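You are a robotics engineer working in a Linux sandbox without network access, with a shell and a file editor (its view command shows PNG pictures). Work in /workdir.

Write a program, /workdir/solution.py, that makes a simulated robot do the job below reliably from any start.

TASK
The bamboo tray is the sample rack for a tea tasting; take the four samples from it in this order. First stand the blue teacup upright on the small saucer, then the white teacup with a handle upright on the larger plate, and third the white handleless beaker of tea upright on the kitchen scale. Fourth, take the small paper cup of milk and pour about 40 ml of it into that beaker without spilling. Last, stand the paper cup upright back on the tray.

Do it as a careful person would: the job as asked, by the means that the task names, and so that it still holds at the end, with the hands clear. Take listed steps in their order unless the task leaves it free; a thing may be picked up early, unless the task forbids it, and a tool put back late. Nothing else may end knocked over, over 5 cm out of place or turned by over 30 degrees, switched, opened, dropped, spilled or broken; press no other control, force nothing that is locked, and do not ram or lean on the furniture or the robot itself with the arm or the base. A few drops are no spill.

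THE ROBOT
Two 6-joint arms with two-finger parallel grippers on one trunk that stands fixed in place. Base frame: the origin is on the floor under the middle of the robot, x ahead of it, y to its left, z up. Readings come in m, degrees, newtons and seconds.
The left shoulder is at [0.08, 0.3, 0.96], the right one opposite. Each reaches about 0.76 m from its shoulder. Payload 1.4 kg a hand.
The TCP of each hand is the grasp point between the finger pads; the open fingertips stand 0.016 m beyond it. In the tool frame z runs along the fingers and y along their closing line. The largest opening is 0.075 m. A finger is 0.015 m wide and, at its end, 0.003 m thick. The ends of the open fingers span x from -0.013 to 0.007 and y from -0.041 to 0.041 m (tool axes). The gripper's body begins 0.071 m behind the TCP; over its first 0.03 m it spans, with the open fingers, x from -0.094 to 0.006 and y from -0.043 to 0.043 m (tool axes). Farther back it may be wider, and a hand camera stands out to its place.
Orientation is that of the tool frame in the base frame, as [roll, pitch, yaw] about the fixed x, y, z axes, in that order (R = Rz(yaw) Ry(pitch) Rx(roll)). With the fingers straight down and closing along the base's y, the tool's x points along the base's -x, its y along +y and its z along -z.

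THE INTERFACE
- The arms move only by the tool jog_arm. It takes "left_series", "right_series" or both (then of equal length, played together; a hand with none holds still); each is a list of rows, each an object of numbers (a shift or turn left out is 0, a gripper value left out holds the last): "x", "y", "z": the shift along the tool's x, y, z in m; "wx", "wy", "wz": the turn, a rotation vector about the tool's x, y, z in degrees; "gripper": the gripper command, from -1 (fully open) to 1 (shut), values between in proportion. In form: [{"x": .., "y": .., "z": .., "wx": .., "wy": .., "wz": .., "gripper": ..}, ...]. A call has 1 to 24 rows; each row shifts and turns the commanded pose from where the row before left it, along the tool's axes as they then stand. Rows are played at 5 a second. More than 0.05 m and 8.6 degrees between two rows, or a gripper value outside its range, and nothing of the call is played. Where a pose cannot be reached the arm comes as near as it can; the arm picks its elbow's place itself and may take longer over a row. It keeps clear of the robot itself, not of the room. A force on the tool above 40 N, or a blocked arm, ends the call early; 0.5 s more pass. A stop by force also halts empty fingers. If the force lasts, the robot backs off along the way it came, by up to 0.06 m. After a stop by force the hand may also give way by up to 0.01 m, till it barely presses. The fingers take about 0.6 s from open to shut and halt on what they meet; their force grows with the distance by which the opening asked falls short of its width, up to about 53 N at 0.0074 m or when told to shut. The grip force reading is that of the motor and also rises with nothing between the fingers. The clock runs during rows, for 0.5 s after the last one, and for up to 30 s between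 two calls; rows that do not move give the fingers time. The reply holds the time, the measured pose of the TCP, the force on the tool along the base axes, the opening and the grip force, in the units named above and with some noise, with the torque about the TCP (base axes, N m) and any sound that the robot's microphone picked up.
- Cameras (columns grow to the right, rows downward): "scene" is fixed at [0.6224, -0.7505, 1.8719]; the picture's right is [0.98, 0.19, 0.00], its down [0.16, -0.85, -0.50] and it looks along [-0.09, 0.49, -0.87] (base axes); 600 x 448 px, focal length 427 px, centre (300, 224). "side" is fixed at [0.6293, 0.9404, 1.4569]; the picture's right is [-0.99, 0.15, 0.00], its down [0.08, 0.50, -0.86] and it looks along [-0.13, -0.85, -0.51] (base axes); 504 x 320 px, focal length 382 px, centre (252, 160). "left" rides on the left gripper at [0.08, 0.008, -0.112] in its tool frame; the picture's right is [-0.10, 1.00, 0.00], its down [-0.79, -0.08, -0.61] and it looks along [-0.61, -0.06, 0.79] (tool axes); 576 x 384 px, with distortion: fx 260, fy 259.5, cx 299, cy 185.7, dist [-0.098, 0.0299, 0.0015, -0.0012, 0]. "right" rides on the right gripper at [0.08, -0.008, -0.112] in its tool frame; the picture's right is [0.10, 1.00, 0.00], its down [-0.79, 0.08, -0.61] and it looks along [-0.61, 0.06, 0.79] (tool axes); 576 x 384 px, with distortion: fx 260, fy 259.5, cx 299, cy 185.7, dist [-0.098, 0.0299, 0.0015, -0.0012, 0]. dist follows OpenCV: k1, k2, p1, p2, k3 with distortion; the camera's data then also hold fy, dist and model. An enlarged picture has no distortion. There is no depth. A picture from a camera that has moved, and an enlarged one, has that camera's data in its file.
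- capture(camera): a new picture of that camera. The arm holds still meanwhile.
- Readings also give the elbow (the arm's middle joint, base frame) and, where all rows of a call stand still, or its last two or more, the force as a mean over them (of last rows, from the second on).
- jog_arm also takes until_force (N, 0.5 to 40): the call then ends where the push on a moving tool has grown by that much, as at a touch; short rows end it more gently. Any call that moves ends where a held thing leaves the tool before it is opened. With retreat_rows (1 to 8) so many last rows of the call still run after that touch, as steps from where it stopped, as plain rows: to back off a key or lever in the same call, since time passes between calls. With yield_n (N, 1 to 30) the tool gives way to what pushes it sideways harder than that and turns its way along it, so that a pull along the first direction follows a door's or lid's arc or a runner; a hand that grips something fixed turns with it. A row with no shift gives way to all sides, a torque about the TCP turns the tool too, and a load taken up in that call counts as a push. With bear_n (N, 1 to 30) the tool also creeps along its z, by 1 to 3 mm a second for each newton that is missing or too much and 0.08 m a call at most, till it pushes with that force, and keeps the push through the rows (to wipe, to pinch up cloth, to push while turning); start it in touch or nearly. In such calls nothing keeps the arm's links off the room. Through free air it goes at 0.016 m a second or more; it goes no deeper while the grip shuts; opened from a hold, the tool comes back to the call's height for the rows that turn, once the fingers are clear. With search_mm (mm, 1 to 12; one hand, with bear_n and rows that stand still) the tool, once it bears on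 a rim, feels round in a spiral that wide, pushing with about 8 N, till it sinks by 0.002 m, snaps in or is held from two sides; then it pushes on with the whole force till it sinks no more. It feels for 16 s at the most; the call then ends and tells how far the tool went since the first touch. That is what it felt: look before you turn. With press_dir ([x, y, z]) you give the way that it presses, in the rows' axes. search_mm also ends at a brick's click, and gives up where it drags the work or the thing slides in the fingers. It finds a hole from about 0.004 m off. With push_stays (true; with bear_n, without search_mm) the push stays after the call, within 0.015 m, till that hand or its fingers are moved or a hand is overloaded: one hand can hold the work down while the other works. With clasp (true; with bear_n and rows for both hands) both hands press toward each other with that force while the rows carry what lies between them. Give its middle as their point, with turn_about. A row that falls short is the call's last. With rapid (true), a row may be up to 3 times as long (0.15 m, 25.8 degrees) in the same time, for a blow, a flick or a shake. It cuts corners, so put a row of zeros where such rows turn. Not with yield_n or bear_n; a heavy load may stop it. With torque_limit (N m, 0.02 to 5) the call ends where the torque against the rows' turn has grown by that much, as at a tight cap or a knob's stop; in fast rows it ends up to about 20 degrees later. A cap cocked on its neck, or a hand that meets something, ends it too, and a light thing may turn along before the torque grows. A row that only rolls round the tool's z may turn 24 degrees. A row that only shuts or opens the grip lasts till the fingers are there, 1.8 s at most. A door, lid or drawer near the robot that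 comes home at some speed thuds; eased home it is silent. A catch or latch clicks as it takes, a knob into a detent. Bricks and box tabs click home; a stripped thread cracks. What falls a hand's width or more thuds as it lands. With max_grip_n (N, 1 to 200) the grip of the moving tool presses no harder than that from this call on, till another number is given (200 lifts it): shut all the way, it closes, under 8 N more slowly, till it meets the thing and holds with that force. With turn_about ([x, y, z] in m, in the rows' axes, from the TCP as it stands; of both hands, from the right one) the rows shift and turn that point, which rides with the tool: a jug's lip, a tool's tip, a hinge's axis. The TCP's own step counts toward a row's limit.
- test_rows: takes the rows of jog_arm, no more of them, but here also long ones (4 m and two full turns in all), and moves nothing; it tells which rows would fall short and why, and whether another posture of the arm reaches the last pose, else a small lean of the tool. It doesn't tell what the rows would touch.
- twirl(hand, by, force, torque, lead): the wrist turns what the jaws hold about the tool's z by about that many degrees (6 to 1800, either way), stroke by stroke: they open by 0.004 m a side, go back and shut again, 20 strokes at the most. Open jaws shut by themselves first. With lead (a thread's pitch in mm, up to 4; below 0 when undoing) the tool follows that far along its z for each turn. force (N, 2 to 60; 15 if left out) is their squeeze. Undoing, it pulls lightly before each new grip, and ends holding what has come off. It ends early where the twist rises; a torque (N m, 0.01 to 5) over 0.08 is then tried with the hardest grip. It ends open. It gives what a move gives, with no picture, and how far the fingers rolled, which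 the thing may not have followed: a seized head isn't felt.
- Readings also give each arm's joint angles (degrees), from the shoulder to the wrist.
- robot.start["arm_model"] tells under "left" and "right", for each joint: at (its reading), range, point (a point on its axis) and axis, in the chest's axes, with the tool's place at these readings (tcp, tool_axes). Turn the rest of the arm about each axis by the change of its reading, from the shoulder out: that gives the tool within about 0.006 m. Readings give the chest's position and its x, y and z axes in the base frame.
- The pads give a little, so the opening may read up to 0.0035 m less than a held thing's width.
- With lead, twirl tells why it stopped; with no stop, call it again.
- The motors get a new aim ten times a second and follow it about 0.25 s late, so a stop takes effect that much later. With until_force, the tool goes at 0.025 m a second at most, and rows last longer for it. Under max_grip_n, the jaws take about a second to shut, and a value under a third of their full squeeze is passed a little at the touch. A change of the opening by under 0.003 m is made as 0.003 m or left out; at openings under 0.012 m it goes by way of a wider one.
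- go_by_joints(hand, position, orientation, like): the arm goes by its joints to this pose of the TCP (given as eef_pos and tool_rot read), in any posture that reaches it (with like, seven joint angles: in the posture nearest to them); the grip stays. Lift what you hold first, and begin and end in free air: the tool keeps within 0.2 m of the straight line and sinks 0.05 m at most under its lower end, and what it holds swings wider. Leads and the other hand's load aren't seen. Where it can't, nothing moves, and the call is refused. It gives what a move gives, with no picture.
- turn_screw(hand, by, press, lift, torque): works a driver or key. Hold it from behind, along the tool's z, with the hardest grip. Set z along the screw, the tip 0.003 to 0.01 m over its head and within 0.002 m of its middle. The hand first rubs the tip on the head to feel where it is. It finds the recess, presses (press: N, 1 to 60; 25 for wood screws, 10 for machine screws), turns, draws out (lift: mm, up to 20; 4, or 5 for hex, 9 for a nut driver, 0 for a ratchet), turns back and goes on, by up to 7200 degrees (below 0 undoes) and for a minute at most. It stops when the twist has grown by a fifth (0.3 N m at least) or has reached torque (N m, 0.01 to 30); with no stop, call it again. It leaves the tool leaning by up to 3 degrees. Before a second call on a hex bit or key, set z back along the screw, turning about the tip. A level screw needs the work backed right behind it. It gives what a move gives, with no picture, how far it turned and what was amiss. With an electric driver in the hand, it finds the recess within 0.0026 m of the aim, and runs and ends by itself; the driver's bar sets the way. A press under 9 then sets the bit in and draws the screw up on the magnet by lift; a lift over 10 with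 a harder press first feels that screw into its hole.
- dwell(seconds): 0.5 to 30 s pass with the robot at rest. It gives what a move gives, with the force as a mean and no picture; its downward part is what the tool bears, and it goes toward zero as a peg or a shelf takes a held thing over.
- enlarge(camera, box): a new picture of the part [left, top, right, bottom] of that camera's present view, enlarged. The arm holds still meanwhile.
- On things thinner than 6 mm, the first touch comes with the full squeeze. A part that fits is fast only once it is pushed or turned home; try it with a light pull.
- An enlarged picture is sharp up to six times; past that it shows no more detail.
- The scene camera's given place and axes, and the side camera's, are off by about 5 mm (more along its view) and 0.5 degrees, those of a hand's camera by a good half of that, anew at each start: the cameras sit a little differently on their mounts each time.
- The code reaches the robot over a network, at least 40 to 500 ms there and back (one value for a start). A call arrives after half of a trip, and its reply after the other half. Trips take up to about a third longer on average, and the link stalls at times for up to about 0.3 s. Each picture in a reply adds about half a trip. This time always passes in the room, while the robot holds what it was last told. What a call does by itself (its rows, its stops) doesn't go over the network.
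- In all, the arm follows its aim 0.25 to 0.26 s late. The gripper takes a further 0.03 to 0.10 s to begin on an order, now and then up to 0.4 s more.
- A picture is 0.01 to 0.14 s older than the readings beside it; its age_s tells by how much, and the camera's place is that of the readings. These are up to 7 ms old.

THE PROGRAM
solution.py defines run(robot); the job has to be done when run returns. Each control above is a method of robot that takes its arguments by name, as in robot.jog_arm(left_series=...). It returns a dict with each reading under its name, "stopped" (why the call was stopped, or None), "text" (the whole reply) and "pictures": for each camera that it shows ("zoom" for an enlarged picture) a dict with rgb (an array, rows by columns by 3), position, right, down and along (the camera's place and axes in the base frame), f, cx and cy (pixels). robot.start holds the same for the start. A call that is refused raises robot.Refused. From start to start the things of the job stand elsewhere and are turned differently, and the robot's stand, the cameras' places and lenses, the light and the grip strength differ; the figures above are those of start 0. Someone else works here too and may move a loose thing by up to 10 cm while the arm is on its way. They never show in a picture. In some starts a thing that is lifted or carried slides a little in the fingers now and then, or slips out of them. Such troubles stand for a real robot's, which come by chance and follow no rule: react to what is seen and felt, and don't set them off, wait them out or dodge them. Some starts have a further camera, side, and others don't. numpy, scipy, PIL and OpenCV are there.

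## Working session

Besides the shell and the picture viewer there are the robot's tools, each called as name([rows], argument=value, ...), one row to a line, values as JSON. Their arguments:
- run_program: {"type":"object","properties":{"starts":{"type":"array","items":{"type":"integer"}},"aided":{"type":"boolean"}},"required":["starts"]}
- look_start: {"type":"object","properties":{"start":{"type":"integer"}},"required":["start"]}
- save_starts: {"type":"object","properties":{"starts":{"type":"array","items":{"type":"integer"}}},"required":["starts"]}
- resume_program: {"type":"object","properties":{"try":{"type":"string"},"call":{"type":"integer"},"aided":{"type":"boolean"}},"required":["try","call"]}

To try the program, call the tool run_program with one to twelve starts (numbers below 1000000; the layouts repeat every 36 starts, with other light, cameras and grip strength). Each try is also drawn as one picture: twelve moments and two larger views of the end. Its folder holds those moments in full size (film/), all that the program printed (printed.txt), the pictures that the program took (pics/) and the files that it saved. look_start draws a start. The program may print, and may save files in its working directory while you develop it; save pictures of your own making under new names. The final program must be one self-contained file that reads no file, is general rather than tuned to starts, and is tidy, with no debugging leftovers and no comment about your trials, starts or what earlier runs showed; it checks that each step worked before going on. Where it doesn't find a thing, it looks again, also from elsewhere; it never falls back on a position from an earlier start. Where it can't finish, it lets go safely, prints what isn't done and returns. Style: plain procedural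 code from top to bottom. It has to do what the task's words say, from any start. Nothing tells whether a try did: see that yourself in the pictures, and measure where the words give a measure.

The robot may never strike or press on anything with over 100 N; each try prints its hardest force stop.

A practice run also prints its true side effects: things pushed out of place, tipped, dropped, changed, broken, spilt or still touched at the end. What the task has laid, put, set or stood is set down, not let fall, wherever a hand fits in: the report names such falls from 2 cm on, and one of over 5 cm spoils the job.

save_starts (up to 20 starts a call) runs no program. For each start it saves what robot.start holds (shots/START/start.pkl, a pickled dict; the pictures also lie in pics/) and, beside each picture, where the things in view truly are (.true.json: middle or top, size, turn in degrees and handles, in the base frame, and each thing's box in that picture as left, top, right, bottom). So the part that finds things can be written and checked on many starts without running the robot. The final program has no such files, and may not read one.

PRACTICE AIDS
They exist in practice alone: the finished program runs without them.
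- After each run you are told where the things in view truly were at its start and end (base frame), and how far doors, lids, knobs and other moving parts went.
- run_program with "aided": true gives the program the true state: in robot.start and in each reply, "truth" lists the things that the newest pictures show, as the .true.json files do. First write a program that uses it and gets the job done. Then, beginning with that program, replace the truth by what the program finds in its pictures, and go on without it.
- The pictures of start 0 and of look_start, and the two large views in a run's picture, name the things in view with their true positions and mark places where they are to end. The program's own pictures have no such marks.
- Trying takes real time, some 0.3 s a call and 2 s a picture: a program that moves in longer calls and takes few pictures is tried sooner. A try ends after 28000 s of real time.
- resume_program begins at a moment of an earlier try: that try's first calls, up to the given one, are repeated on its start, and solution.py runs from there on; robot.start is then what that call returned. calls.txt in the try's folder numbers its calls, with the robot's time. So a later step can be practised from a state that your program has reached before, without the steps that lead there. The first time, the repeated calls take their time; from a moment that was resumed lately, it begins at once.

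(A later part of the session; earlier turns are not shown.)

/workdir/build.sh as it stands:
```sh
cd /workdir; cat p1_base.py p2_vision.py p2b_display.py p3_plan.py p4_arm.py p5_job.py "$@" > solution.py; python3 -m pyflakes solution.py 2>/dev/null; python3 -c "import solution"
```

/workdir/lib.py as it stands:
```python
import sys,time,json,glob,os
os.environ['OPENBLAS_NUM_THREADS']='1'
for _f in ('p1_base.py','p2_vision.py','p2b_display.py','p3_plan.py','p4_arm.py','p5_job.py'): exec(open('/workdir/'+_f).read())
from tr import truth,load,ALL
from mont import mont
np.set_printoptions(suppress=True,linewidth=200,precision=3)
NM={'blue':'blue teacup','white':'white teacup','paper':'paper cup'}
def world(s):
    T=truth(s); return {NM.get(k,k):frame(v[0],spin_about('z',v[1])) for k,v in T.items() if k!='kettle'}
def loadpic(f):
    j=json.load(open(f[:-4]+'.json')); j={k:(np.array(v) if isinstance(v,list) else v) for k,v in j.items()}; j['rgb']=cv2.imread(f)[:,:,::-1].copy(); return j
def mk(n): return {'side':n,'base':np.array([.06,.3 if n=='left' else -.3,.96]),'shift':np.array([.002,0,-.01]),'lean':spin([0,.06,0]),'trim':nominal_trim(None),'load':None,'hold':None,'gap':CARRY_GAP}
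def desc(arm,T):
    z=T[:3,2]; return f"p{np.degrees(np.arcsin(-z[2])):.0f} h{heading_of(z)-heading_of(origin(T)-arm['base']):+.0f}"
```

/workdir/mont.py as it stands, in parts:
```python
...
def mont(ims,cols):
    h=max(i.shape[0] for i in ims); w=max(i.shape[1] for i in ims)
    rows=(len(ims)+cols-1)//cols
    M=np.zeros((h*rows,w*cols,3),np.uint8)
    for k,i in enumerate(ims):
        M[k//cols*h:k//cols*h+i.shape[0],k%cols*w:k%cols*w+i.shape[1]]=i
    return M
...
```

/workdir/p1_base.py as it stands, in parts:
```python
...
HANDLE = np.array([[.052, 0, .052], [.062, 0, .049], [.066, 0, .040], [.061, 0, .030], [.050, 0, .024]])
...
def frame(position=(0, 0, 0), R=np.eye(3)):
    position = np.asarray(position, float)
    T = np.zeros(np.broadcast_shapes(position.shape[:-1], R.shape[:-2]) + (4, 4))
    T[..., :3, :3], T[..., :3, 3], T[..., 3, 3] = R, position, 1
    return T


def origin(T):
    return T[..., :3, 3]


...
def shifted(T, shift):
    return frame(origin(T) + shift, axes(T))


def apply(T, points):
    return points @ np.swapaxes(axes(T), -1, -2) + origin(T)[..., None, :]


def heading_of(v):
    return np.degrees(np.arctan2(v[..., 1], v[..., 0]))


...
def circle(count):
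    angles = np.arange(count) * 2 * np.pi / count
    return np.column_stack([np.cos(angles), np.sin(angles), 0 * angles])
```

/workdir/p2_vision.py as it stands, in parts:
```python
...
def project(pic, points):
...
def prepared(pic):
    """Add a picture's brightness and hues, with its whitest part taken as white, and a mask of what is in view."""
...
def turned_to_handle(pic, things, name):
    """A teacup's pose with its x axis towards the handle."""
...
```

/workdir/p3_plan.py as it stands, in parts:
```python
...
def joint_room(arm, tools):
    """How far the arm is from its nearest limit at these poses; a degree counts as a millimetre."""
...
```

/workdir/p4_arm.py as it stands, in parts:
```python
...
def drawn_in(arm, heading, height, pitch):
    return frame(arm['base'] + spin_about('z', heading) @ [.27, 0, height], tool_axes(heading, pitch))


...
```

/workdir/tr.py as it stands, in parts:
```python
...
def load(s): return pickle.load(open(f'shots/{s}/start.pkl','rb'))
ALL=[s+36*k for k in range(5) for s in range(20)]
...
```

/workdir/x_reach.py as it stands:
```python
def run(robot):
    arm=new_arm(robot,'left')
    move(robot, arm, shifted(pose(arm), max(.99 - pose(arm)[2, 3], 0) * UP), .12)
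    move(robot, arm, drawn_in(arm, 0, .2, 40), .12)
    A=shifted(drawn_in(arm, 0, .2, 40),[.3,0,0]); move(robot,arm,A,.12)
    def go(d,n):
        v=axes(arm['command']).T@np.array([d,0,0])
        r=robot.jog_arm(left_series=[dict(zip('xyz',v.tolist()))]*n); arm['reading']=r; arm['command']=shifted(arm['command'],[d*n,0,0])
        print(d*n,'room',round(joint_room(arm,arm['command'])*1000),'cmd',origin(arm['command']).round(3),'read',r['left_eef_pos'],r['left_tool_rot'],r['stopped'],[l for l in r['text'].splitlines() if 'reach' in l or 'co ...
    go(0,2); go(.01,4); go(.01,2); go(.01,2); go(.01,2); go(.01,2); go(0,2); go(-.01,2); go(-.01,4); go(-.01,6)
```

run_program(starts=[0], aided=true)

```text
start 0: the program crashed; ended at 8 s after 3 calls; force stops 0; side effects: none; picture: runs/024_start0/film.png
truly, at the start (base frame, m): teacup middle [0.5, -0.122, 0.947], turned -90.0 degrees; saucer middle [0.44, -0.416, 0.918], turned -84.0 degrees; teacup middle [0.65, -0.122, 0.947], turned -90.0 degrees; side plate middle [0.666, -0.452, 0.92], turned 138.0 degrees; china beaker middle [0.65, 0.06, 0.955], turned 90.0 degrees; kitchen scale middle [0.654, 0.374, 0.919], turned -4.0 degrees; small paper cup middle [0.5, 0.06, 0.965], turned 90.0 degrees; bamboo tray middle [0.58, -0.03, 0.918], turned 90.0 degrees; left crockery cupboard door middle [0.427, 0.254, 0.51], turned to 0.0 degrees (shut 0.0, open 108.0); kitchen scale tare button middle [0.703, 0.284, 0.929], slid to -0.0 (shut 0.0, open 0.002); right crockery cupboard door middle [0.427, -0.194, 0.51], turned to 0.0 degrees (shut 0.0, open 108.0)
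truly, at the end (base frame, m): teacup middle [0.5, -0.122, 0.947], turned -90.0 degrees; saucer middle [0.44, -0.416, 0.918], turned -84.0 degrees; teacup middle [0.65, -0.122, 0.947], turned -90.0 degrees; side plate middle [0.666, -0.452, 0.92], turned 138.0 degrees; china beaker middle [0.65, 0.06, 0.955], turned 90.0 degrees; kitchen scale middle [0.654, 0.374, 0.919], turned -4.0 degrees; small paper cup middle [0.5, 0.06, 0.965], turned 90.0 degrees; bamboo tray middle [0.58, -0.03, 0.918], turned 90.0 degrees; kitchen scale tare button middle [0.703, 0.284, 0.929], slid to -0.0 (shut 0.0, open 0.002); flask cup middle [0.858, 0.08, 1.142], turned -90.0 degrees; vacuum flask middle [0.858, 0.08, 1.036], turned -90.0 degrees; right crockery cupboard door middle [0.427, -0.194, 0.51], turned to 0.0 degrees (shut 0.0, open 108.0)
truly, parts that move: left crockery cupboard door turns from 0 (shut) to 108 (open) degrees: 0 at the start, 0 to 0 on the way, 0 at the end; kitchen scale tare button slides from 0 (shut) to 2 (open) mm: -0 at the start, -0 to -0 on the way, -0 at the end; right crockery cupboard door turns from 0 (shut) to 108 (open) degrees: 0 at the start, 0 to 0 on the way, 0 at the end
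Traceback (most recent call last):
  File "solution.py", line 1354, in run
    A=shifted(drawn_in(arm, 0, .2, 40),[.3,0,0]); move(robot,arm,A,.12)
                                                  ~~~~^^^^^^^^^^^^^^^^^
  File "solution.py", line 849, in move
    play(robot, arm, glide(arm, A, B, (1 - np.cos(np.pi * np.arange(1, count + 1) / count)) / 2))
    ~~~~^^^^^^^^^^^^^^^^^^^^^^^^^^^^^^^^^^^^^^^^^^^^^^^^^^^^^^^^^^^^^^^^^^^^^^^^^^^^^^^^^^^^^^^^^
  File "solution.py", line 840, in play
    raise RuntimeError(f"the {arm['side']} arm stopped short: {reply['stopped'] or 'out of reach'}")
RuntimeError: the left arm stopped short: out of reach
```

```bash
cd /workdir; python3 - <<'E'
exec(open('lib.py').read())
a=mk('left')
for d in np.arange(.15,.32,.02): print(round(d,2),joint_room(a,shifted(drawn_in(a,0,.2,40),[d,0,0])))
E
sed -i 's/\[.3,0,0\]/[.22,0,0]/' x_reach.py; sh build.sh x_reach.py
```

```text
0.15 0.0289529246716074
0.17 0.028162580910305737
0.19 0.026755962160748326
0.21 0.019833478047116437
0.23 0.007251737144958081
0.25 -0.005796099047285952
0.27 -0.01927575502973078
0.29 -0.033155258510122465
0.31 -0.04740490130266295
```

run_program(starts=[0], aided=true)

```text
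start 0: the program ran to its end; ended at 19 s after 13 calls; force stops 0; side effects: none; picture: runs/025_start0/film.png
truly, at the start (base frame, m): teacup middle [0.5, -0.122, 0.947], turned -90.0 degrees; saucer middle [0.44, -0.416, 0.918], turned -84.0 degrees; teacup middle [0.65, -0.122, 0.947], turned -90.0 degrees; side plate middle [0.666, -0.452, 0.92], turned 138.0 degrees; china beaker middle [0.65, 0.06, 0.955], turned 90.0 degrees; kitchen scale middle [0.654, 0.374, 0.919], turned -4.0 degrees; small paper cup middle [0.5, 0.06, 0.965], turned 90.0 degrees; bamboo tray middle [0.58, -0.03, 0.918], turned 90.0 degrees; left crockery cupboard door middle [0.427, 0.254, 0.51], turned to 0.0 degrees (shut 0.0, open 108.0); kitchen scale tare button middle [0.703, 0.284, 0.929], slid to -0.0 (shut 0.0, open 0.002); right crockery cupboard door middle [0.427, -0.194, 0.51], turned to 0.0 degrees (shut 0.0, open 108.0)
truly, at the end (base frame, m): teacup middle [0.5, -0.122, 0.947], turned -90.0 degrees; saucer middle [0.44, -0.416, 0.918], turned -84.0 degrees; teacup middle [0.65, -0.122, 0.947], turned -90.0 degrees; side plate middle [0.666, -0.452, 0.92], turned 138.0 degrees; china beaker middle [0.65, 0.06, 0.955], turned 90.0 degrees; kitchen scale middle [0.654, 0.374, 0.919], turned -4.0 degrees; small paper cup middle [0.5, 0.06, 0.965], turned 90.0 degrees; bamboo tray middle [0.58, -0.03, 0.918], turned 90.0 degrees; kitchen scale tare button middle [0.703, 0.284, 0.929], slid to -0.0 (shut 0.0, open 0.002); right crockery cupboard door middle [0.427, -0.194, 0.51], turned to 0.0 degrees (shut 0.0, open 108.0); flask cup middle [0.858, 0.08, 1.142], turned -90.0 degrees
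truly, parts that move: left crockery cupboard door turns from 0 (shut) to 108 (open) degrees: 0 at the start, 0 to 0 on the way, 0 at the end; kitchen scale tare button slides from 0 (shut) to 2 (open) mm: -0 at the start, -0 to -0 on the way, -0 at the end; right crockery cupboard door turns from 0 (shut) to 108 (open) degrees: 0 at the start, 0 to 0 on the way, 0 at the end
0 room 19 cmd [0.548 0.3   1.165] read [0.5473, 0.299, 1.1677] [-179.9, 52.8, 180.0] None []
0.04 room -6 cmd [0.588 0.3   1.165] read [0.5842, 0.2986, 1.1695] [-179.9, 53.2, -180.0] None ["left hand out of reach, approached as far as the arm can: row 4 (row 4: the arm can't take that pose from this posture; short by 0.006 m and 0.0 degrees)"]
0.02 room -20 cmd [0.608 0.3   1.165] read [0.5841, 0.299, 1.1672] [-179.9, 52.8, 180.0] None ["left hand out of reach, approached as far as the arm can: row 1 (row 1: the arm can't take that pose from this posture; short by 0.009 m and 0.0 degrees)"]
0.02 room -34 cmd [0.628 0.3   1.165] read [0.5849, 0.2991, 1.1685] [-179.9, 53.0, 180.0] None ["left hand out of reach, approached as far as the arm can: row 1 (row 1: the arm can't take that pose from this posture; short by 0.008 m and 0.0 degrees)"]
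0.02 room -48 cmd [0.648 0.3   1.165] read [0.5854, 0.2986, 1.167] [-179.9, 52.8, -180.0] None ["left hand out of reach, approached as far as the arm can: row 1 (row 1: the arm can't take that pose from this posture; short by 0.01 m and 0.0 degrees)"]
0.02 room -63 cmd [0.668 0.3   1.165] read [0.5861, 0.2984, 1.1667] [-179.9, 52.7, -180.0] None ["left hand out of reach, approached as far as the arm can: row 1 (row 1: the arm can't take that pose from this posture; short by 0.008 m and 0.0 degrees)"]
0 room -63 cmd [0.668 0.3   1.165] read [0.586, 0.2989, 1.1671] [-179.9, 52.8, -180.0] None []
-0.02 room -48 cmd [0.648 0.3   1.165] read [0.5663, 0.3002, 1.1554] [-179.9, 50.8, -179.9] None []
-0.04 room -20 cmd [0.608 0.3   1.165] read [0.5284, 0.3003, 1.1566] [-179.9, 51.3, -179.9] None []
-0.06 room 19 cmd [0.548 0.3   1.165] read [0.4671, 0.3002, 1.1593] [-179.9, 51.4, -179.8] None []
```

```bash
cd /workdir; cat runs/023_start187/printed.txt | head; awk '/PICK white/{f=1} f' runs/023_start187/log.txt | cut -c1-190 | head -40; echo; cat runs/023_start184/printed.txt | head;  awk '/PICK white/{f=1} f' runs/023_start184/log.txt | cut -c1-190 | head -60
```

```text
Interrupted: the white teacup has no clear way.
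[125] PUT BACK
The scale gained 40 g of milk.
[502] END real 1229 blue [0 0 4] t0 white[-23  -3   6] t0 beake[22  3 18] t0 paper[ 0 -4  6] t0
[94 126s] PICK white teacup
[95 126s] handle ov13 -90 -90.0
[102 139s]   sight ov14 white teacup d [-3 -6  5] tilt [-0.7  0.9] q0.90 s0.94 
[102 139s]   shift [ 6  5 -8] lean [-0.6  2.   0.7]
[112 151s]   sight ov15 white teacup d [ 1 -3  1] tilt [-0.2  0.7] q0.92 s0.95 
[112 151s]   shift [ 4  8 -9] lean [-0.5  1.4  0.6]
[117 158s]  shut r room 42 p[587  33 972] pitch 31 lag[ 1 -2  8] r[-0.3 -1.2 -0.5] w7.3
[122 164s]   sight ov16 white teacup d [ 6  1 -1] tilt [ 1.9 -3.2] q0.87 s0.77 
[122 164s]  hold r room 43 p[587  33 980] pitch 31 lag[ -7  -2 -15] r[-0.9  3.   0.3] w6.6 cup[610   1 923] tilt 3.7 true[602 -11 920] 4
[122 164s] PUT plate
[125 168s] PUT BACK
[126 168s] survey ov17 lost [] tray[4 6] beake[ 5 13] paper[ 4 11] plate[7 5] sauce[ 4 -1] scale[ 5 12] blue [3 5]
[127 169s]    step [607  -1 925] miss [-1 -2 -2] w6.6
[128 169s]   sight ov18 white teacup d [0 1 1] tilt [1.2 0.8] q0.93 s0.77 
[128 169s]  hold r room 41 p[586  31 980] pitch 34 lag[ -8  -3 -16] r[-1.1  2.7  0.1] w6.6 cup[606  -2 924] tilt 1.5 true[599 -13 926] 1
[134 177s]    step [606   0 925] miss [ 0  0 -1] w6.6
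[136 179s]    step [604   0 925] miss [ 0  1 -2] w6.6
[137 180s]   z 923 915 916 921 928 928 924 923 922
[138 180s]   sight ov19 white teacup d [-1  0  0] tilt [ 0.9 -0. ] q0.97 s0.77 
[138 180s]  hold r room 45 p[580  33 978] pitch 34 lag[ -7   0 -30] r[-2.1  4.1 -0.1] w6.6 cup[603   1 923] tilt 0.9 true[596  -8 922] 1
[147 190s]  lowered miss [ 3  2 -2] r room 41 p[583  35 969] pitch 34 lag[-1  1  3] r[ 0.7 -0.5  0.1] w6.6 cup[608   3 914] tilt 0.8 true[602  -7 915] 2
[154 204s] survey ov20 lost [] tray[4 6] beake[ 5 13] paper[ 4 10] plate[7 5] sauce[ 4 -1] scale[ 5 11] blue [2 5] white[4 9]
[154 204s] PICK white teacup
[155 204s] handle ov21 -83 -84.0
[162 218s]   sight ov22 white teacup d [-1  3 -1] tilt [ 0.4 -0.8] q0.95 s0.87 
[162 218s]   shift [ 6  6 -8] lean [-0.5  2.2  0.6]
[168 225s]   sight ov23 white teacup d [0 0 0] tilt [0.  0.2] q0.92 s0.94 
[168 225s]   shift [ 5  6 -9] lean [-0.4  2.   0.5]
[175 235s]  shut r room 42 p[590  38 974] pitch 31 lag[1 0 6] r[ 0.3 -0.6 -0.2] w5.9
[180 240s]   sight ov24 white teacup d [5 1 0] tilt [-0.2 -1.5] q0.94 s0.79 
[180 240s]  hold r room 42 p[590  38 982] pitch 31 lag[ -8  -3 -16] r[-1.   3.1  0.2] w5.3 cup[612   3 924] tilt 1.5 true[606  -6 922] 2
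[180 240s] PUT plate
[182 243s]    step [611   3 925] miss [1 0 2] w5.3
[183 243s]   sight ov25 white teacup d [0 0 0] tilt [-0.5  0.1] q0.97 s0.79 
[183 243s]  hold r room 41 p[591  38 986] pitch 32 lag[ -8  -3 -18] r[-1.5  2.9 -0. ] w5.3 cup[612   4 928] tilt 0.5 true[605  -4 927] 1
[186 248s]    step [619 -16 925] miss [0 0 0] w5.6
[188 250s]    step [626 -35 925] miss [ 0  0 -1] w5.6
[189 251s]    step [634 -54 935] miss [-1  0 -1] w5.6
[191 253s]    step [642 -72 935] miss [-1 -1 -1] w5.6
[192 253s]   sight ov26 white teacup d [ 0  0 -1] tilt [-0.3  1.1] q0.97 s0.79 

Interrupted: the right arm stopped short: out of reach.
[170] PUT BACK
The scale gained 39 g of milk.
[640] END real 1305 blue [-1  0  4] t0 white[-1  0  6] t0 beake[-16  24  18] t0 paper[-6  7  6] t0
[95 107s] PICK white teacup
[96 107s] handle ov14 102 -90.0
[103 118s]   sight ov15 white teacup d [ 3 14  2] tilt [0.5 0.8] q0.92 s1.00 
[103 118s]   shift [  4 -15  -8] lean [-0.1  2.4 -0.1]
[109 123s]   sight ov16 white teacup d [0 1 1] tilt [-0.9  0.1] q0.88 s0.95 
[109 123s]   shift [  5 -17 -10] lean [-0.6  1.8  0.6]
[114 129s]  shut r room 32 p[ 671 -104  974] pitch 34 lag[0 1 5] r[ 0.8 -0.5  0.3] w6.0
[117 132s]   sight ov17 white teacup d [2 4 3] tilt [ 0.6 -0.5] q1.00 s0.77 
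[117 132s]  hold r room 25 p[ 669 -106  985] pitch 34 lag[ -8  -4 -15] r[-2.2  3.  -0.4] w5.7 cup[653 -68 930] tilt 0.8 true[648 -54 929] 2
[117 132s] PUT plate
[118 134s]    step [653 -69 925] miss [-1 -1  1] w5.7
[119 134s]   sight ov18 white teacup d [0 0 0] tilt [0.3 0.5] q1.00 s0.77 
[119 134s]  hold r room 24 p[ 668 -106  981] pitch 34 lag[ -7  -3 -17] r[-1.3  2.9  0. ] w5.7 cup[652 -70 926] tilt 0.5 true[646 -56 925] 1
[120 136s]    step [647 -83 925] miss [ 3  2 -1] w5.1
[121 136s]   sight ov19 white teacup d [ 5  2 -4] tilt [ 0.7 -3.9] q0.94 s0.79 
[121 136s]  hold r room 37 p[ 665 -118  980] pitch 34 lag[ -3   0 -18] r[-1.2  2.5  0.2] w5.1 cup[654 -79 920] tilt 4.0 true[647 -65 914] 5
[124 139s]    step [ 646 -100  929] miss [ 0  0 -1] w4.8
[127 142s]    step [ 648 -117  935] miss [0 0 1] w4.8
[130 144s]    step [ 652 -136  935] miss [-1 -2  1] w4.8
[131 144s]   sight ov20 white teacup d [0 0 0] tilt [-0.4  0.4] q0.97 s0.79 
[131 144s]  hold r room 34 p[ 659 -178  995] pitch 38 lag[ -6  -1 -28] r[-1.6  4.2  0.1] w4.8 cup[ 651 -137  935] tilt 0.6 true[ 646 -122  934] 1
[132 146s]    step [ 656 -152  935] miss [-1 -1 -1] w4.8
[134 147s]    step [ 661 -168  935] miss [-1 -1 -1] w4.8
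[135 148s]    step [ 666 -184  935] miss [ 0 -1  0] w4.8
[137 150s]    step [ 671 -200  935] miss [-1 -1 -1] w4.8
[138 150s]   sight ov21 white teacup d [0 1 0] tilt [1.  0.7] q0.94 s0.79 
[138 150s]  hold r room 37 p[ 670 -242  994] pitch 37 lag[ -6   0 -29] r[-1.2  4.2  0.3] w4.8 cup[ 669 -200  934] tilt 1.3 true[ 663 -185  933] 1
[140 153s]    step [ 677 -219  922] miss [ 0 -2  2] w4.8
[144 156s]    step [ 682 -236  919] miss [ 0 -1  3] w4.8
[146 158s]    step [ 687 -253  919] miss [1 0 0] w4.8
[148 160s]    step [ 692 -270  930] miss [0 0 1] w4.8
[149 160s]   sight ov22 white teacup d [0 0 0] tilt [ 0.3 -0.8] q0.94 s0.79 
[149 160s]  hold r room 33 p[ 685 -311  992] pitch 36 lag[ -7   1 -15] r[-0.5  3.   0.3] w4.8 cup[ 693 -270  931] tilt 0.8 true[ 686 -253  930] 2
[150 162s]    step [ 696 -287  939] miss [1 0 1] w4.8
[152 163s]    step [ 700 -304  939] miss [1 0 2] w4.8
[153 164s]    step [ 704 -322  939] miss [ 1 -1  1] w4.8
[155 166s]    step [ 708 -340  939] miss [ 1 -1  0] w4.8
[156 166s]   sight ov23 white teacup d [ 0 -1  1] tilt [-0.1 -1.3] q0.85 s0.76 
[156 166s]  hold r room 16 p[ 695 -380 1000] pitch 37 lag[ -7   1 -16] r[-0.4  3.2  0.6] w4.8 cup[ 709 -342  940] tilt 1.3 true[ 703 -324  939] 2
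[157 168s]    step [ 711 -358  939] miss [1 0 2] w4.8
[159 170s]    step [ 713 -377  939] miss [1 0 2] w4.8
[160 171s]    step [ 715 -395  939] miss [ 2 -1  2] w4.8
[170 180s] PUT BACK
[171 180s] survey ov24 lost [] tray[ 4 -6] beake[ 4 -8] paper[  2 -10] plate[  7 -13] sauce[5 3] scale[ 5 -1] blue [  3 -10]
[173 183s]    step [ 717 -414  938] miss [ 0  1 -2] w4.8
[176 186s]    step [ 715 -395  939] miss [-1  0 -2] w4.8
[182 192s]    step [ 714 -395  939] miss [ 1  0 10] w4.5
[183 192s]   sight ov25 white teacup d [ 0 -3  0] tilt [-4.   0.5] q0.83 s0.77 
[183 192s]  hold r room -6 p[ 698 -432 1010] pitch 37 lag[ -8   0 -22] r[ 0.   2.6 -0. ] w4.5 cup[ 716 -399  949] tilt 4.0 true[ 711 -380  942] 5
[184 194s]    step [ 709 -375  939] miss [ 0 -2  1] w4.5
[186 195s]    step [ 705 -354  939] miss [ 0 -3 -3] w4.5
[187 196s]    step [ 700 -335  939] miss [ 1 -2 -1] w4.5
[189 198s]    step [ 695 -315  939] miss [ 0 -1 -2] w4.5
[190 198s]   sight ov26 white teacup d [0 0 0] tilt [0.  1.2] q0.87 s0.77 
[190 198s]  hold r room 24 p[ 679 -355  994] pitch 39 lag[ -8  -2 -32] r[-0.5  4.3 -0.1] w4.5 cup[ 694 -316  936] tilt 1.2 true[ 691 -301  930] 4
[192 201s]    step [ 689 -293  939] miss [ 0 -1 -2] w4.5
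[194 202s]    step [ 684 -275  933] miss [0 0 0] w4.5
[195 204s]    step [ 679 -254  919] miss [ 0 -1 -1] w4.5
[197 206s]    step [ 675 -235  919] miss [0 0 0] w4.5
[198 206s]   sight ov27 white teacup d [-1  1  0] tilt [0.3 0.5] q0.87 s0.77 
```

```bash
cd /workdir; cat runs/023_start190/printed.txt | head -20; awk '/PICK beaker/{f=1} f' runs/023_start190/log.txt | cut -c1-190 | head -90
```

```text
rejected beaker 39
[212]   !! jog_arm stopped in row 3 (left hand): the held thing left the tool; the comman None
Interrupted: the left arm stopped short: stopped in row 3 (left hand): the held thing left the tool; the commanded pose is now the measured one.
rejected beaker 43
Interrupted: the beaker may have been moved.
rejected beaker 47
Interrupted: the beaker is not in front of the hand.
[285]   in_place ov56 tray False q0.68 s0.47 [15 -1  1]
rejected paper cup 63
Interrupted: the paper cup is not in front of the hand.
rejected paper cup 65
Interrupted: the paper cup is not in front of the hand.
rejected paper cup 67
Interrupted: the paper cup is not in front of the hand.
rejected paper cup 69
Interrupted: the paper cup is not in front of the hand.
rejected paper cup 71
Interrupted: the paper cup is not in front of the hand.
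rejected paper cup 73
Interrupted: the paper cup is not in front of the hand.
[180 228s] PICK beaker
[185 239s]   in_place ov33 beaker None q0.93 s0.19 [-6  8  8]
[186 239s]   sight ov34 beaker d [ -9  -3 -10] tilt [1.4 1.1] q0.92 s0.86 
[187 239s]   sight ov35 beaker d [ -9  -3 -10] tilt [1.5 1.2] q0.89 s0.86 
[187 239s]   shift [9 6 3] lean [ 0.7  0.4 -0.9]
[197 251s]   sight ov36 beaker d [0 0 1] tilt [0.1 0.2] q0.75 s0.86 
[197 251s]   shift [8 6 2] lean [ 0.7  0.2 -0.9]
[199 255s]  shut l room 26 p[673 204 982] pitch 40 lag[-1 -2 -6] r[-0.2  0.9 -0.1] w7.5
[201 257s]   sight ov37 beaker d [-3  1  1] tilt [2.5 1.9] q0.81 s0.76 
[201 257s]  hold l room 20 p[669 206 990] pitch 41 lag[ -8   3 -28] r[1.8 4.3 0.3] w7.5 cup[653 169 924] tilt 3.1 true[642 161 925] 0
[201 257s] PUT scale
[204 261s]    step [655 166 925] miss [0 1 2] w7.5
[205 261s]   sight ov38 beaker d [ 0  1 -1] tilt [1.4 0.6] q0.82 s0.80 
[205 261s]  hold l room 27 p[669 207 992] pitch 39 lag[ -9   4 -34] r[1.9 5.1 0.5] w7.5 cup[655 168 925] tilt 1.6 true[644 161 924] 3
[206 263s]    step [653 182 935] miss [ 3 -2  2] w7.5
[208 265s]    step [651 200 935] miss [3 1 1] w5.5
[209 265s]   sight ov39 beaker d [ 4 -4  1] tilt [-2.3 -2. ] q0.49 s0.80 REJECTED
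[209 265s]   sight ov40 beaker d [ 3 -4 -2] tilt [-0.7  1.2] q0.93 s0.86 
[209 265s]  hold l room 38 p[ 663  243 1002] pitch 38 lag[ -6   3 -34] r[1.3 5.2 0.5] w5.5 cup[657 197 924] tilt 1.4 true[646 191 922] 3
[210 269s]    step [648 216 935] miss [ 3 -2  0] w5.3
[212 271s]   !! jog_arm stopped in row 3 (left hand): the held thing left the tool; the comman None
[221 284s] survey ov41 lost [] tray[8 5] paper[7 3] plate[8 6] sauce[ 5 13] scale[ 6 11] blue [ 7 -3] white[15 -3] beake[12  2]
[221 284s] PICK beaker
[226 294s]   in_place ov42 beaker None q0.95 s0.27 [-6 10  9]
[227 294s]   sight ov43 beaker d [1 9 4] tilt [ 8.2 -3.9] q0.53 s0.90 REJECTED
[234 306s] survey ov44 lost [] tray[8 6] paper[7 3] plate[8 6] sauce[ 5 13] scale[ 6 11] blue [ 7 -3] white[15 -3] beake[12  0]
[234 306s] PICK beaker
[239 316s]   in_place ov45 beaker None q0.95 s0.27 [-6 12  9]
[240 316s]   sight ov46 beaker d [-4 13  8] tilt [11.3 -0. ] q0.69 s0.93 
[241 316s]   sight ov47 beaker d [ 1 10  4] tilt [ 7.4 -1.2] q0.36 s0.95 REJECTED
[241 316s]   shift [8 6 2] lean [ 0.7  0.2 -0.9]
[249 329s] survey ov48 lost [] tray[8 5] paper[7 3] plate[8 6] sauce[ 5 13] scale[ 6 12] blue [ 7 -3] white[15 -3] beake[12  0]
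[249 329s] PICK beaker
[254 340s]   in_place ov49 beaker None q0.95 s0.27 [-6 12  8]
[255 340s]   sight ov50 beaker d [-4 14  8] tilt [11.3  0.6] q0.66 s0.92 
[256 340s]   sight ov51 beaker d [-2 13  7] tilt [10.6 -0. ] q0.66 s0.93 
[256 340s]   shift [ 11  10 -13] lean [ 8.1 -0.1 -8.5]
[262 349s]   sight ov52 beaker d [-1  0 -1] tilt [ 0.7 -0.1] q0.63 s0.86 
[262 349s]   shift [ 12  11 -13] lean [ 8.6 -0.1 -9. ]
[267 356s]  shut l room 38 p[658 269 983] pitch 42 lag[ 2  1 -9] r[-0.   0.3  0.1] w8.0
[272 361s]   sight ov53 beaker d [-2  2  2] tilt [1.3 1.3] q0.84 s0.76 
[272 361s]  hold l room 32 p[658 269 991] pitch 42 lag[ -9   0 -24] r[ 1.1  4.1 -0.5] w7.7 cup[649 229 926] tilt 1.9 true[637 221 923] 11
[272 361s] PUT scale
[277 367s]    step [651 227 935] miss [-1  1 -3] w7.7
[278 367s]   sight ov54 beaker d [1 0 0] tilt [ 0.6 -0.8] q0.89 s0.78 
[278 367s]  hold l room 37 p[657 270 996] pitch 40 lag[ -7   0 -34] r[ 1.   5.5 -0.2] w7.7 cup[651 228 932] tilt 1.0 true[636 221 928] 10
[279 369s]    step [646 245 935] miss [2 0 1] w7.7
[281 371s]    step [642 262 935] miss [-1  0 -3] w6.7
[282 371s]   sight ov55 beaker d [ 3  0 -1] tilt [0.7 0.3] q0.68 s0.76 
[282 371s]  hold l room 46 p[644 305 996] pitch 41 lag[ -8  -1 -32] r[ 0.7  5.1 -0.4] w6.7 cup[643 262 931] tilt 0.8 true[630 256 927] 11
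[284 374s]    step [636 279 935] miss [-1 -1  2] w6.7
[285 374s]   in_place ov56 tray False q0.68 s0.47 [15 -1  1]
[287 377s]    step [630 296 954] miss [1 0 3] w6.7
[288 377s]   sight ov57 beaker d [ 4 -2 -2] tilt [-1.  -1.7] q0.75 s0.77 
[288 377s]  hold l room 46 p[ 628  340 1021] pitch 40 lag[ -7   0 -33] r[ 0.3  5.3 -0.2] w6.7 cup[635 294 955] tilt 1.9 true[618 289 954] 11
[289 379s]    step [624 312 954] miss [3 1 2] w6.7
[291 382s]    step [616 331 939] miss [ 0 -1  1] w6.7
[293 384s]    step [609 346 945] miss [-1 -1  0] w6.7
[295 386s]    step [600 363 957] miss [-1  0 -3] w6.7
[296 386s]   sight ov58 beaker d [ 0 -1 -1] tilt [-1.9  0.7] q0.80 s0.74 
[296 386s]  hold l room 52 p[ 587  407 1021] pitch 42 lag[ -7  -3 -34] r[-0.4  5.1 -0.3] w6.7 cup[598 363 953] tilt 2.0 true[581 358 953] 10
[297 388s]    step [591 378 957] miss [0 0 3] w6.7
[298 390s]    step [581 394 957] miss [-2  0  1] w6.7
[299 391s]    step [571 410 957] miss [-2  0  2] w6.7
[300 392s]    step [561 423 957] miss [-1  0  1] w6.7
[301 392s]   sight ov59 beaker d [0 0 0] tilt [ 0.2 -0.2] q0.79 s0.77 
[301 392s]  hold l room 57 p[ 544  464 1027] pitch 41 lag[ -6  -3 -26] r[-1.   4.6 -0.5] w6.7 cup[560 423 959] tilt 0.3 true[543 416 956] 12
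[302 395s]    step [550 437 957] miss [-2 -1  1] w6.7
[303 396s]    step [539 451 957] miss [-2  0 -1] w6.7
[304 397s]    step [527 464 957] miss [-2 -1  0] w6.7
[305 399s]    step [514 477 957] miss [-3 -1 -1] w6.7
[306 399s]   sight ov60 beaker d [0 0 0] tilt [ 1.2 -0.1] q0.70 s0.77 
[306 399s]  hold l room 59 p[ 489  514 1024] pitch 41 lag[ -7  -4 -26] r[-1.6  4.6 -0.5] w6.7 cup[511 476 955] tilt 1.2 true[493 468 953] 12
[309 403s]   z 926 926 940 938 932 935 932 931 936 949 957 956 942 939 947 944 952 954 959 958 958 958 957 956 956 955 942 943 935
[311 403s]   sight ov61 beaker d [0 0 0] tilt [-1.5 -0.2] q0.72 s0.74 
[311 403s]  hold l room 62 p[ 491  516 1003] pitch 42 lag[-10  -4 -17] r[-1.5  3.6 -0.3] w6.7 cup[514 476 936] tilt 1.5 true[496 471 936] 11
[318 412s]  lowered miss [ 3  0 -5] l room 64 p[496 515 991] pitch 41 lag[ 0 -1  3] r[ 0.  -0.8  0. ] w6.7 cup[519 477 923] tilt 0.8 true[501 472 924] 12
[327 423s] survey ov62 lost [] tray[8 6] paper[7 3] plate[8 6] sauce[ 5 13] scale[ 6 11] blue [ 7 -3] white[15 -3] beake[6 8]
[327 423s] PICK paper cup
[333 434s]   sight ov63 paper cup d [ 33 -20 -25] tilt [-1.6  0.1] q0.39 s0.77 REJECTED
[333 434s]   shift [ 12  11 -13] lean [ 8.6 -0.1 -9. ]
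[340 446s] survey ov64 lost [] tray[8 6] paper[7 3] plate[8 6] sauce[ 5 13] scale[ 6 11] blue [ 7 -3] white[15 -3] beake[6 9]
[340 446s] PICK paper cup
[346 456s]   sight ov65 paper cup d [-7 -5  7] tilt [-0.8  0.3] q0.31 s0.77 REJECTED
[346 456s]   shift [ 12  11 -13] lean [ 8.6 -0.1 -9. ]
[353 467s] survey ov66 lost [] tray[8 6] paper[7 3] plate[8 6] sauce[ 5 13] scale[ 6 11] blue [ 7 -3] white[15 -3] beake[6 8]
[353 467s] PICK paper cup
[359 477s]   sight ov67 paper cup d [ 34 -22 -25] tilt [-1.6  0.7] q0.33 s0.76 REJECTED
[359 477s]   shift [ 12  11 -13] lean [ 8.6 -0.1 -9. ]
[366 488s] survey ov68 lost [] tray[8 6] paper[7 4] plate[8 6] sauce[ 5 13] scale[ 6 11] blue [ 7 -3] white[15 -3] beake[6 8]
```

```bash
cd /workdir; for f in runs/01[1-9]*/log.txt runs/02*/log.txt; do echo -n "$(echo $f | cut -d/ -f2): "; grep -m1 "tip 36" $f | grep -o "is.*" | cut -c1-90; echo; done | grep lip; python3 - <<'E'
exec(open('lib.py').read())
print(sorted({(round(heading_of(world(s)['blue teacup'][:3,0])),round(heading_of(world(s)['white teacup'][:3,0]))) for s in ALL}))
E
grep -h "handle" runs/01[3-9]*/log.txt runs/02*/log.txt | awk '{d=$(NF-1)-$NF; d=(d+540)%360-180; if (d>25||d<-25) bad++; n++} END {print n, bad}'; grep "handle" runs/01[3-9]*/log.txt runs/02*/log.txt | awk '{d=$(NF-1)-$NF; d=(d+540)%360-180; if (d>25||d<-25) print}'
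```

```text
013_start13: is 35.9 w6.1 room 15 lip[  1 -32  44] true lip[  3 -31  46] 36
013_start2: is 36.2 w6.2 room 22 lip[  4 -32  41] true lip[  2 -19  44] 36
013_start6: is 35.6 w4.1 room 56 lip[ 12 -28  41] true lip[ 13 -32  43] 36
013_start7: is 36.1 w5.9 room 15 lip[  2 -32  28] true lip[ -1 -49  29] 37
013_start9: is 34.8 w4.7 room 55 lip[ 16 -26  42] true lip[ 13 -31  45] 35
014_start10: is 36.0 w5.7 room 55 lip[ 17 -27  42] true lip[ 16 -24  45] 36
014_start11: is 36.2 w6.3 room 8 lip[ -5 -32  43] true lip[ -5 -37  47] 38
014_start14: is 35.8 w5.3 room 34 lip[  8 -31  44] true lip[  8 -45  45] 37
014_start15: is 35.5 w6.2 room 54 lip[  9 -31  42] true lip[ 10 -43  41] 37
014_start3: is 35.6 w5.5 room 48 lip[ 10 -29  40] true lip[  9 -28  42] 36
014_start7: is 36.3 w6.2 room 23 lip[  3 -33  42] true lip[  1 -51  41] 37
015_start16: is 36.2 w6.0 room 4 lip[  0 -33  44] true lip[ -3 -33  44] 36
015_start18: is 35.8 w5.3 room 29 lip[  2 -32  41] true lip[  3 -37  43] 37
015_start19: is 36.1 w5.6 room 60 lip[ 12 -31  44] true lip[  9 -32  42] 37
015_start8: is 36.0 w4.5 room 52 lip[ 20 -25  41] true lip[ 22 -24  46] 36
015_start9: is 35.9 w4.7 room 53 lip[ 13 -30  44] true lip[ 11 -33  48] 37
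019_start17: is 34.7 w5.6 room 57 lip[ 14 -26  43] true lip[ -7 -16  45] 35
019_start74: is 35.7 w5.6 room 50 lip[ 12 -29  41] true lip[-70 -46  45] 36
019_start76: is 35.8 w5.6 room 19 lip[  5 -32  42] true lip[  9 -23  44] 35
019_start91: is 35.9 w5.7 room 55 lip[ 13 -30  44] true lip[ 12 -35  42] 37
020_start108: is 36.0 w6.2 room 11 lip[  1 -32  44] true lip[ -2 -31  49] 37
020_start114: is 35.4 w5.0 room 55 lip[ 11 -29  43] true lip[  8 -36  45] 35
020_start120: is 35.3 w5.4 room 52 lip[ 11 -30  41] true lip[ 16 -23  47] 35
021_start108: is 35.8 w5.7 room 8 lip[  3 -33  43] true lip[ -1 -30  48] 37
021_start109: is 35.5 w5.4 room -4 lip[  3 -31  44] true lip[  4 -30  44] 35
021_start114: is 35.2 w5.0 room 55 lip[ 11 -32  42] true lip[  8 -38  45] 35
022_start180: is 35.5 w6.2 room 22 lip[  4 -32  41] true lip[  4 -30  45] 36
022_start181: is 35.9 w5.8 room 10 lip[  2 -32  42] true lip[  5 -31  43] 35
022_start190: is 35.8 w5.7 room 57 lip[ 11 -31  40] true lip[ 10 -23  42] 35
022_start191: is 36.0 w6.2 room 25 lip[ -3 -33  42] true lip[ -6 -38  46] 38
022_start192: is 35.5 w5.4 room 54 lip[ 13 -30  41] true lip[ 18 -22  46] 35
022_start193: is 35.6 w5.5 room 9 lip[  1 -31  43] true lip[  2 -27  44] 35
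022_start194: is 36.1 w5.0 room 35 lip[  5 -32  39] true lip[  9 -59  41] 37
022_start195: is 35.9 w5.3 room 55 lip[ 10 -30  42] true lip[ 14 -35  38] 37
023_start183: is 35.6 w6.1 room 48 lip[ 12 -29  42] true lip[ 14 -27  44] 36
023_start184: is 36.1 w4.8 room 30 lip[  7 -31  43] true lip[  7 -16  44] 36
023_start185: is 35.1 w4.8 room 12 lip[  5 -31  42] true lip[  3 -33  46] 36
023_start187: is 35.7 w6.6 room 22 lip[  4 -31  41] true lip[  8 -33  40] 36
023_start189: is 35.7 w5.0 room 55 lip[ 13 -29  43] true lip[ 13 -31  46] 36
023_start192: is 36.0 w4.3 room 45 lip[ 13 -30  43] true lip[ 17 -20  49] 36
023_start195: is 36.1 w4.7 room 47 lip[ 10 -33  44] true lip[ 14 -37  42] 37
023_start196: is 35.9 w6.7 room 7 lip[  2 -32  41] true lip[  4 -24  41] 35
[(-90, -90)]
113 23
runs/013_start2/log.txt:[102 126s] handle ov14 27 -90.0
runs/013_start3/log.txt:[91 106s] handle ov18 -33 -90.0
runs/014_start3/log.txt:[102 110s] handle ov19 -33 -90.0
runs/015_start17/log.txt:[18 28s] handle ov2 -132 -90.0
runs/015_start17/log.txt:[26 41s] handle ov4 -132 -90.0
runs/015_start17/log.txt:[42 58s] handle ov8 -132 -90.0
runs/015_start17/log.txt:[50 66s] handle ov10 -132 -90.0
runs/015_start17/log.txt:[58 75s] handle ov12 -132 -90.0
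runs/015_start17/log.txt:[66 83s] handle ov14 -132 -90.0
runs/015_start17/log.txt:[74 91s] handle ov16 -63 -90.0
runs/015_start17/log.txt:[82 100s] handle ov18 -132 -90.0
runs/015_start17/log.txt:[90 108s] handle ov20 -132 -90.0
runs/015_start17/log.txt:[98 116s] handle ov22 -132 -90.0
runs/015_start19/log.txt:[18 24s] handle ov2 -129 -90.0
runs/015_start19/log.txt:[78 94s] handle ov15 33 -90.0
runs/019_start17/log.txt:[102 149s] handle ov16 -27 -90.0
runs/019_start91/log.txt:[186 296s] handle ov29 -21 -90.0
runs/020_start108/log.txt:[96 111s] handle ov16 96 -90.0
runs/021_start108/log.txt:[103 124s] handle ov16 -147 -90.0
runs/023_start184/log.txt:[20 29s] handle ov2 -117 -90.0
runs/023_start184/log.txt:[96 107s] handle ov14 102 -90.0
runs/023_start184/log.txt:[244 251s] handle ov32 104 -124.0
runs/023_start196/log.txt:[86 107s] handle ov15 36 -90.0
```

```bash
cd /workdir; cat > c11.py <<'E'
exec(open('lib.py').read())
import pickle
n=bad=0; ims=[]
for f in sorted(glob.glob('runs/02[0-3]*/sight*.pkl')+glob.glob('runs/01[459]*/sight*.pkl')):
    if 'start189' in f and int(f.split('sight')[1][:-4])>40: continue
    pic,name,T,a,r,tr=pickle.load(open(f,'rb'))
    if 'teacup' not in name or r is None or len(a)<3 or a[1]!=.012: continue
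    pic=dict(prepared(pic),clear=pic['clear'])
    h=turned_to_handle(pic,{name:frame(origin(r))},name); d=(heading_of(h[:3,0])-tr[2]+180)%360-180; n+=1
    if abs(d)>20:
        bad+=1; print(f,name,round(heading_of(h[:3,0])),tr[2])
        im=pic['rgb'][:,:,::-1].copy()
        for u in project(pic,apply(h,HANDLE)): cv2.circle(im,tuple(u.astype(int)),2,(0,0,255),-1)
        ims.append(im[::-1,::-1].copy())
print(n,bad)
if ims: cv2.imwrite('v/a.png',mont(ims[:9],3))
E
python3 c11.py
```

```text
87 0
```

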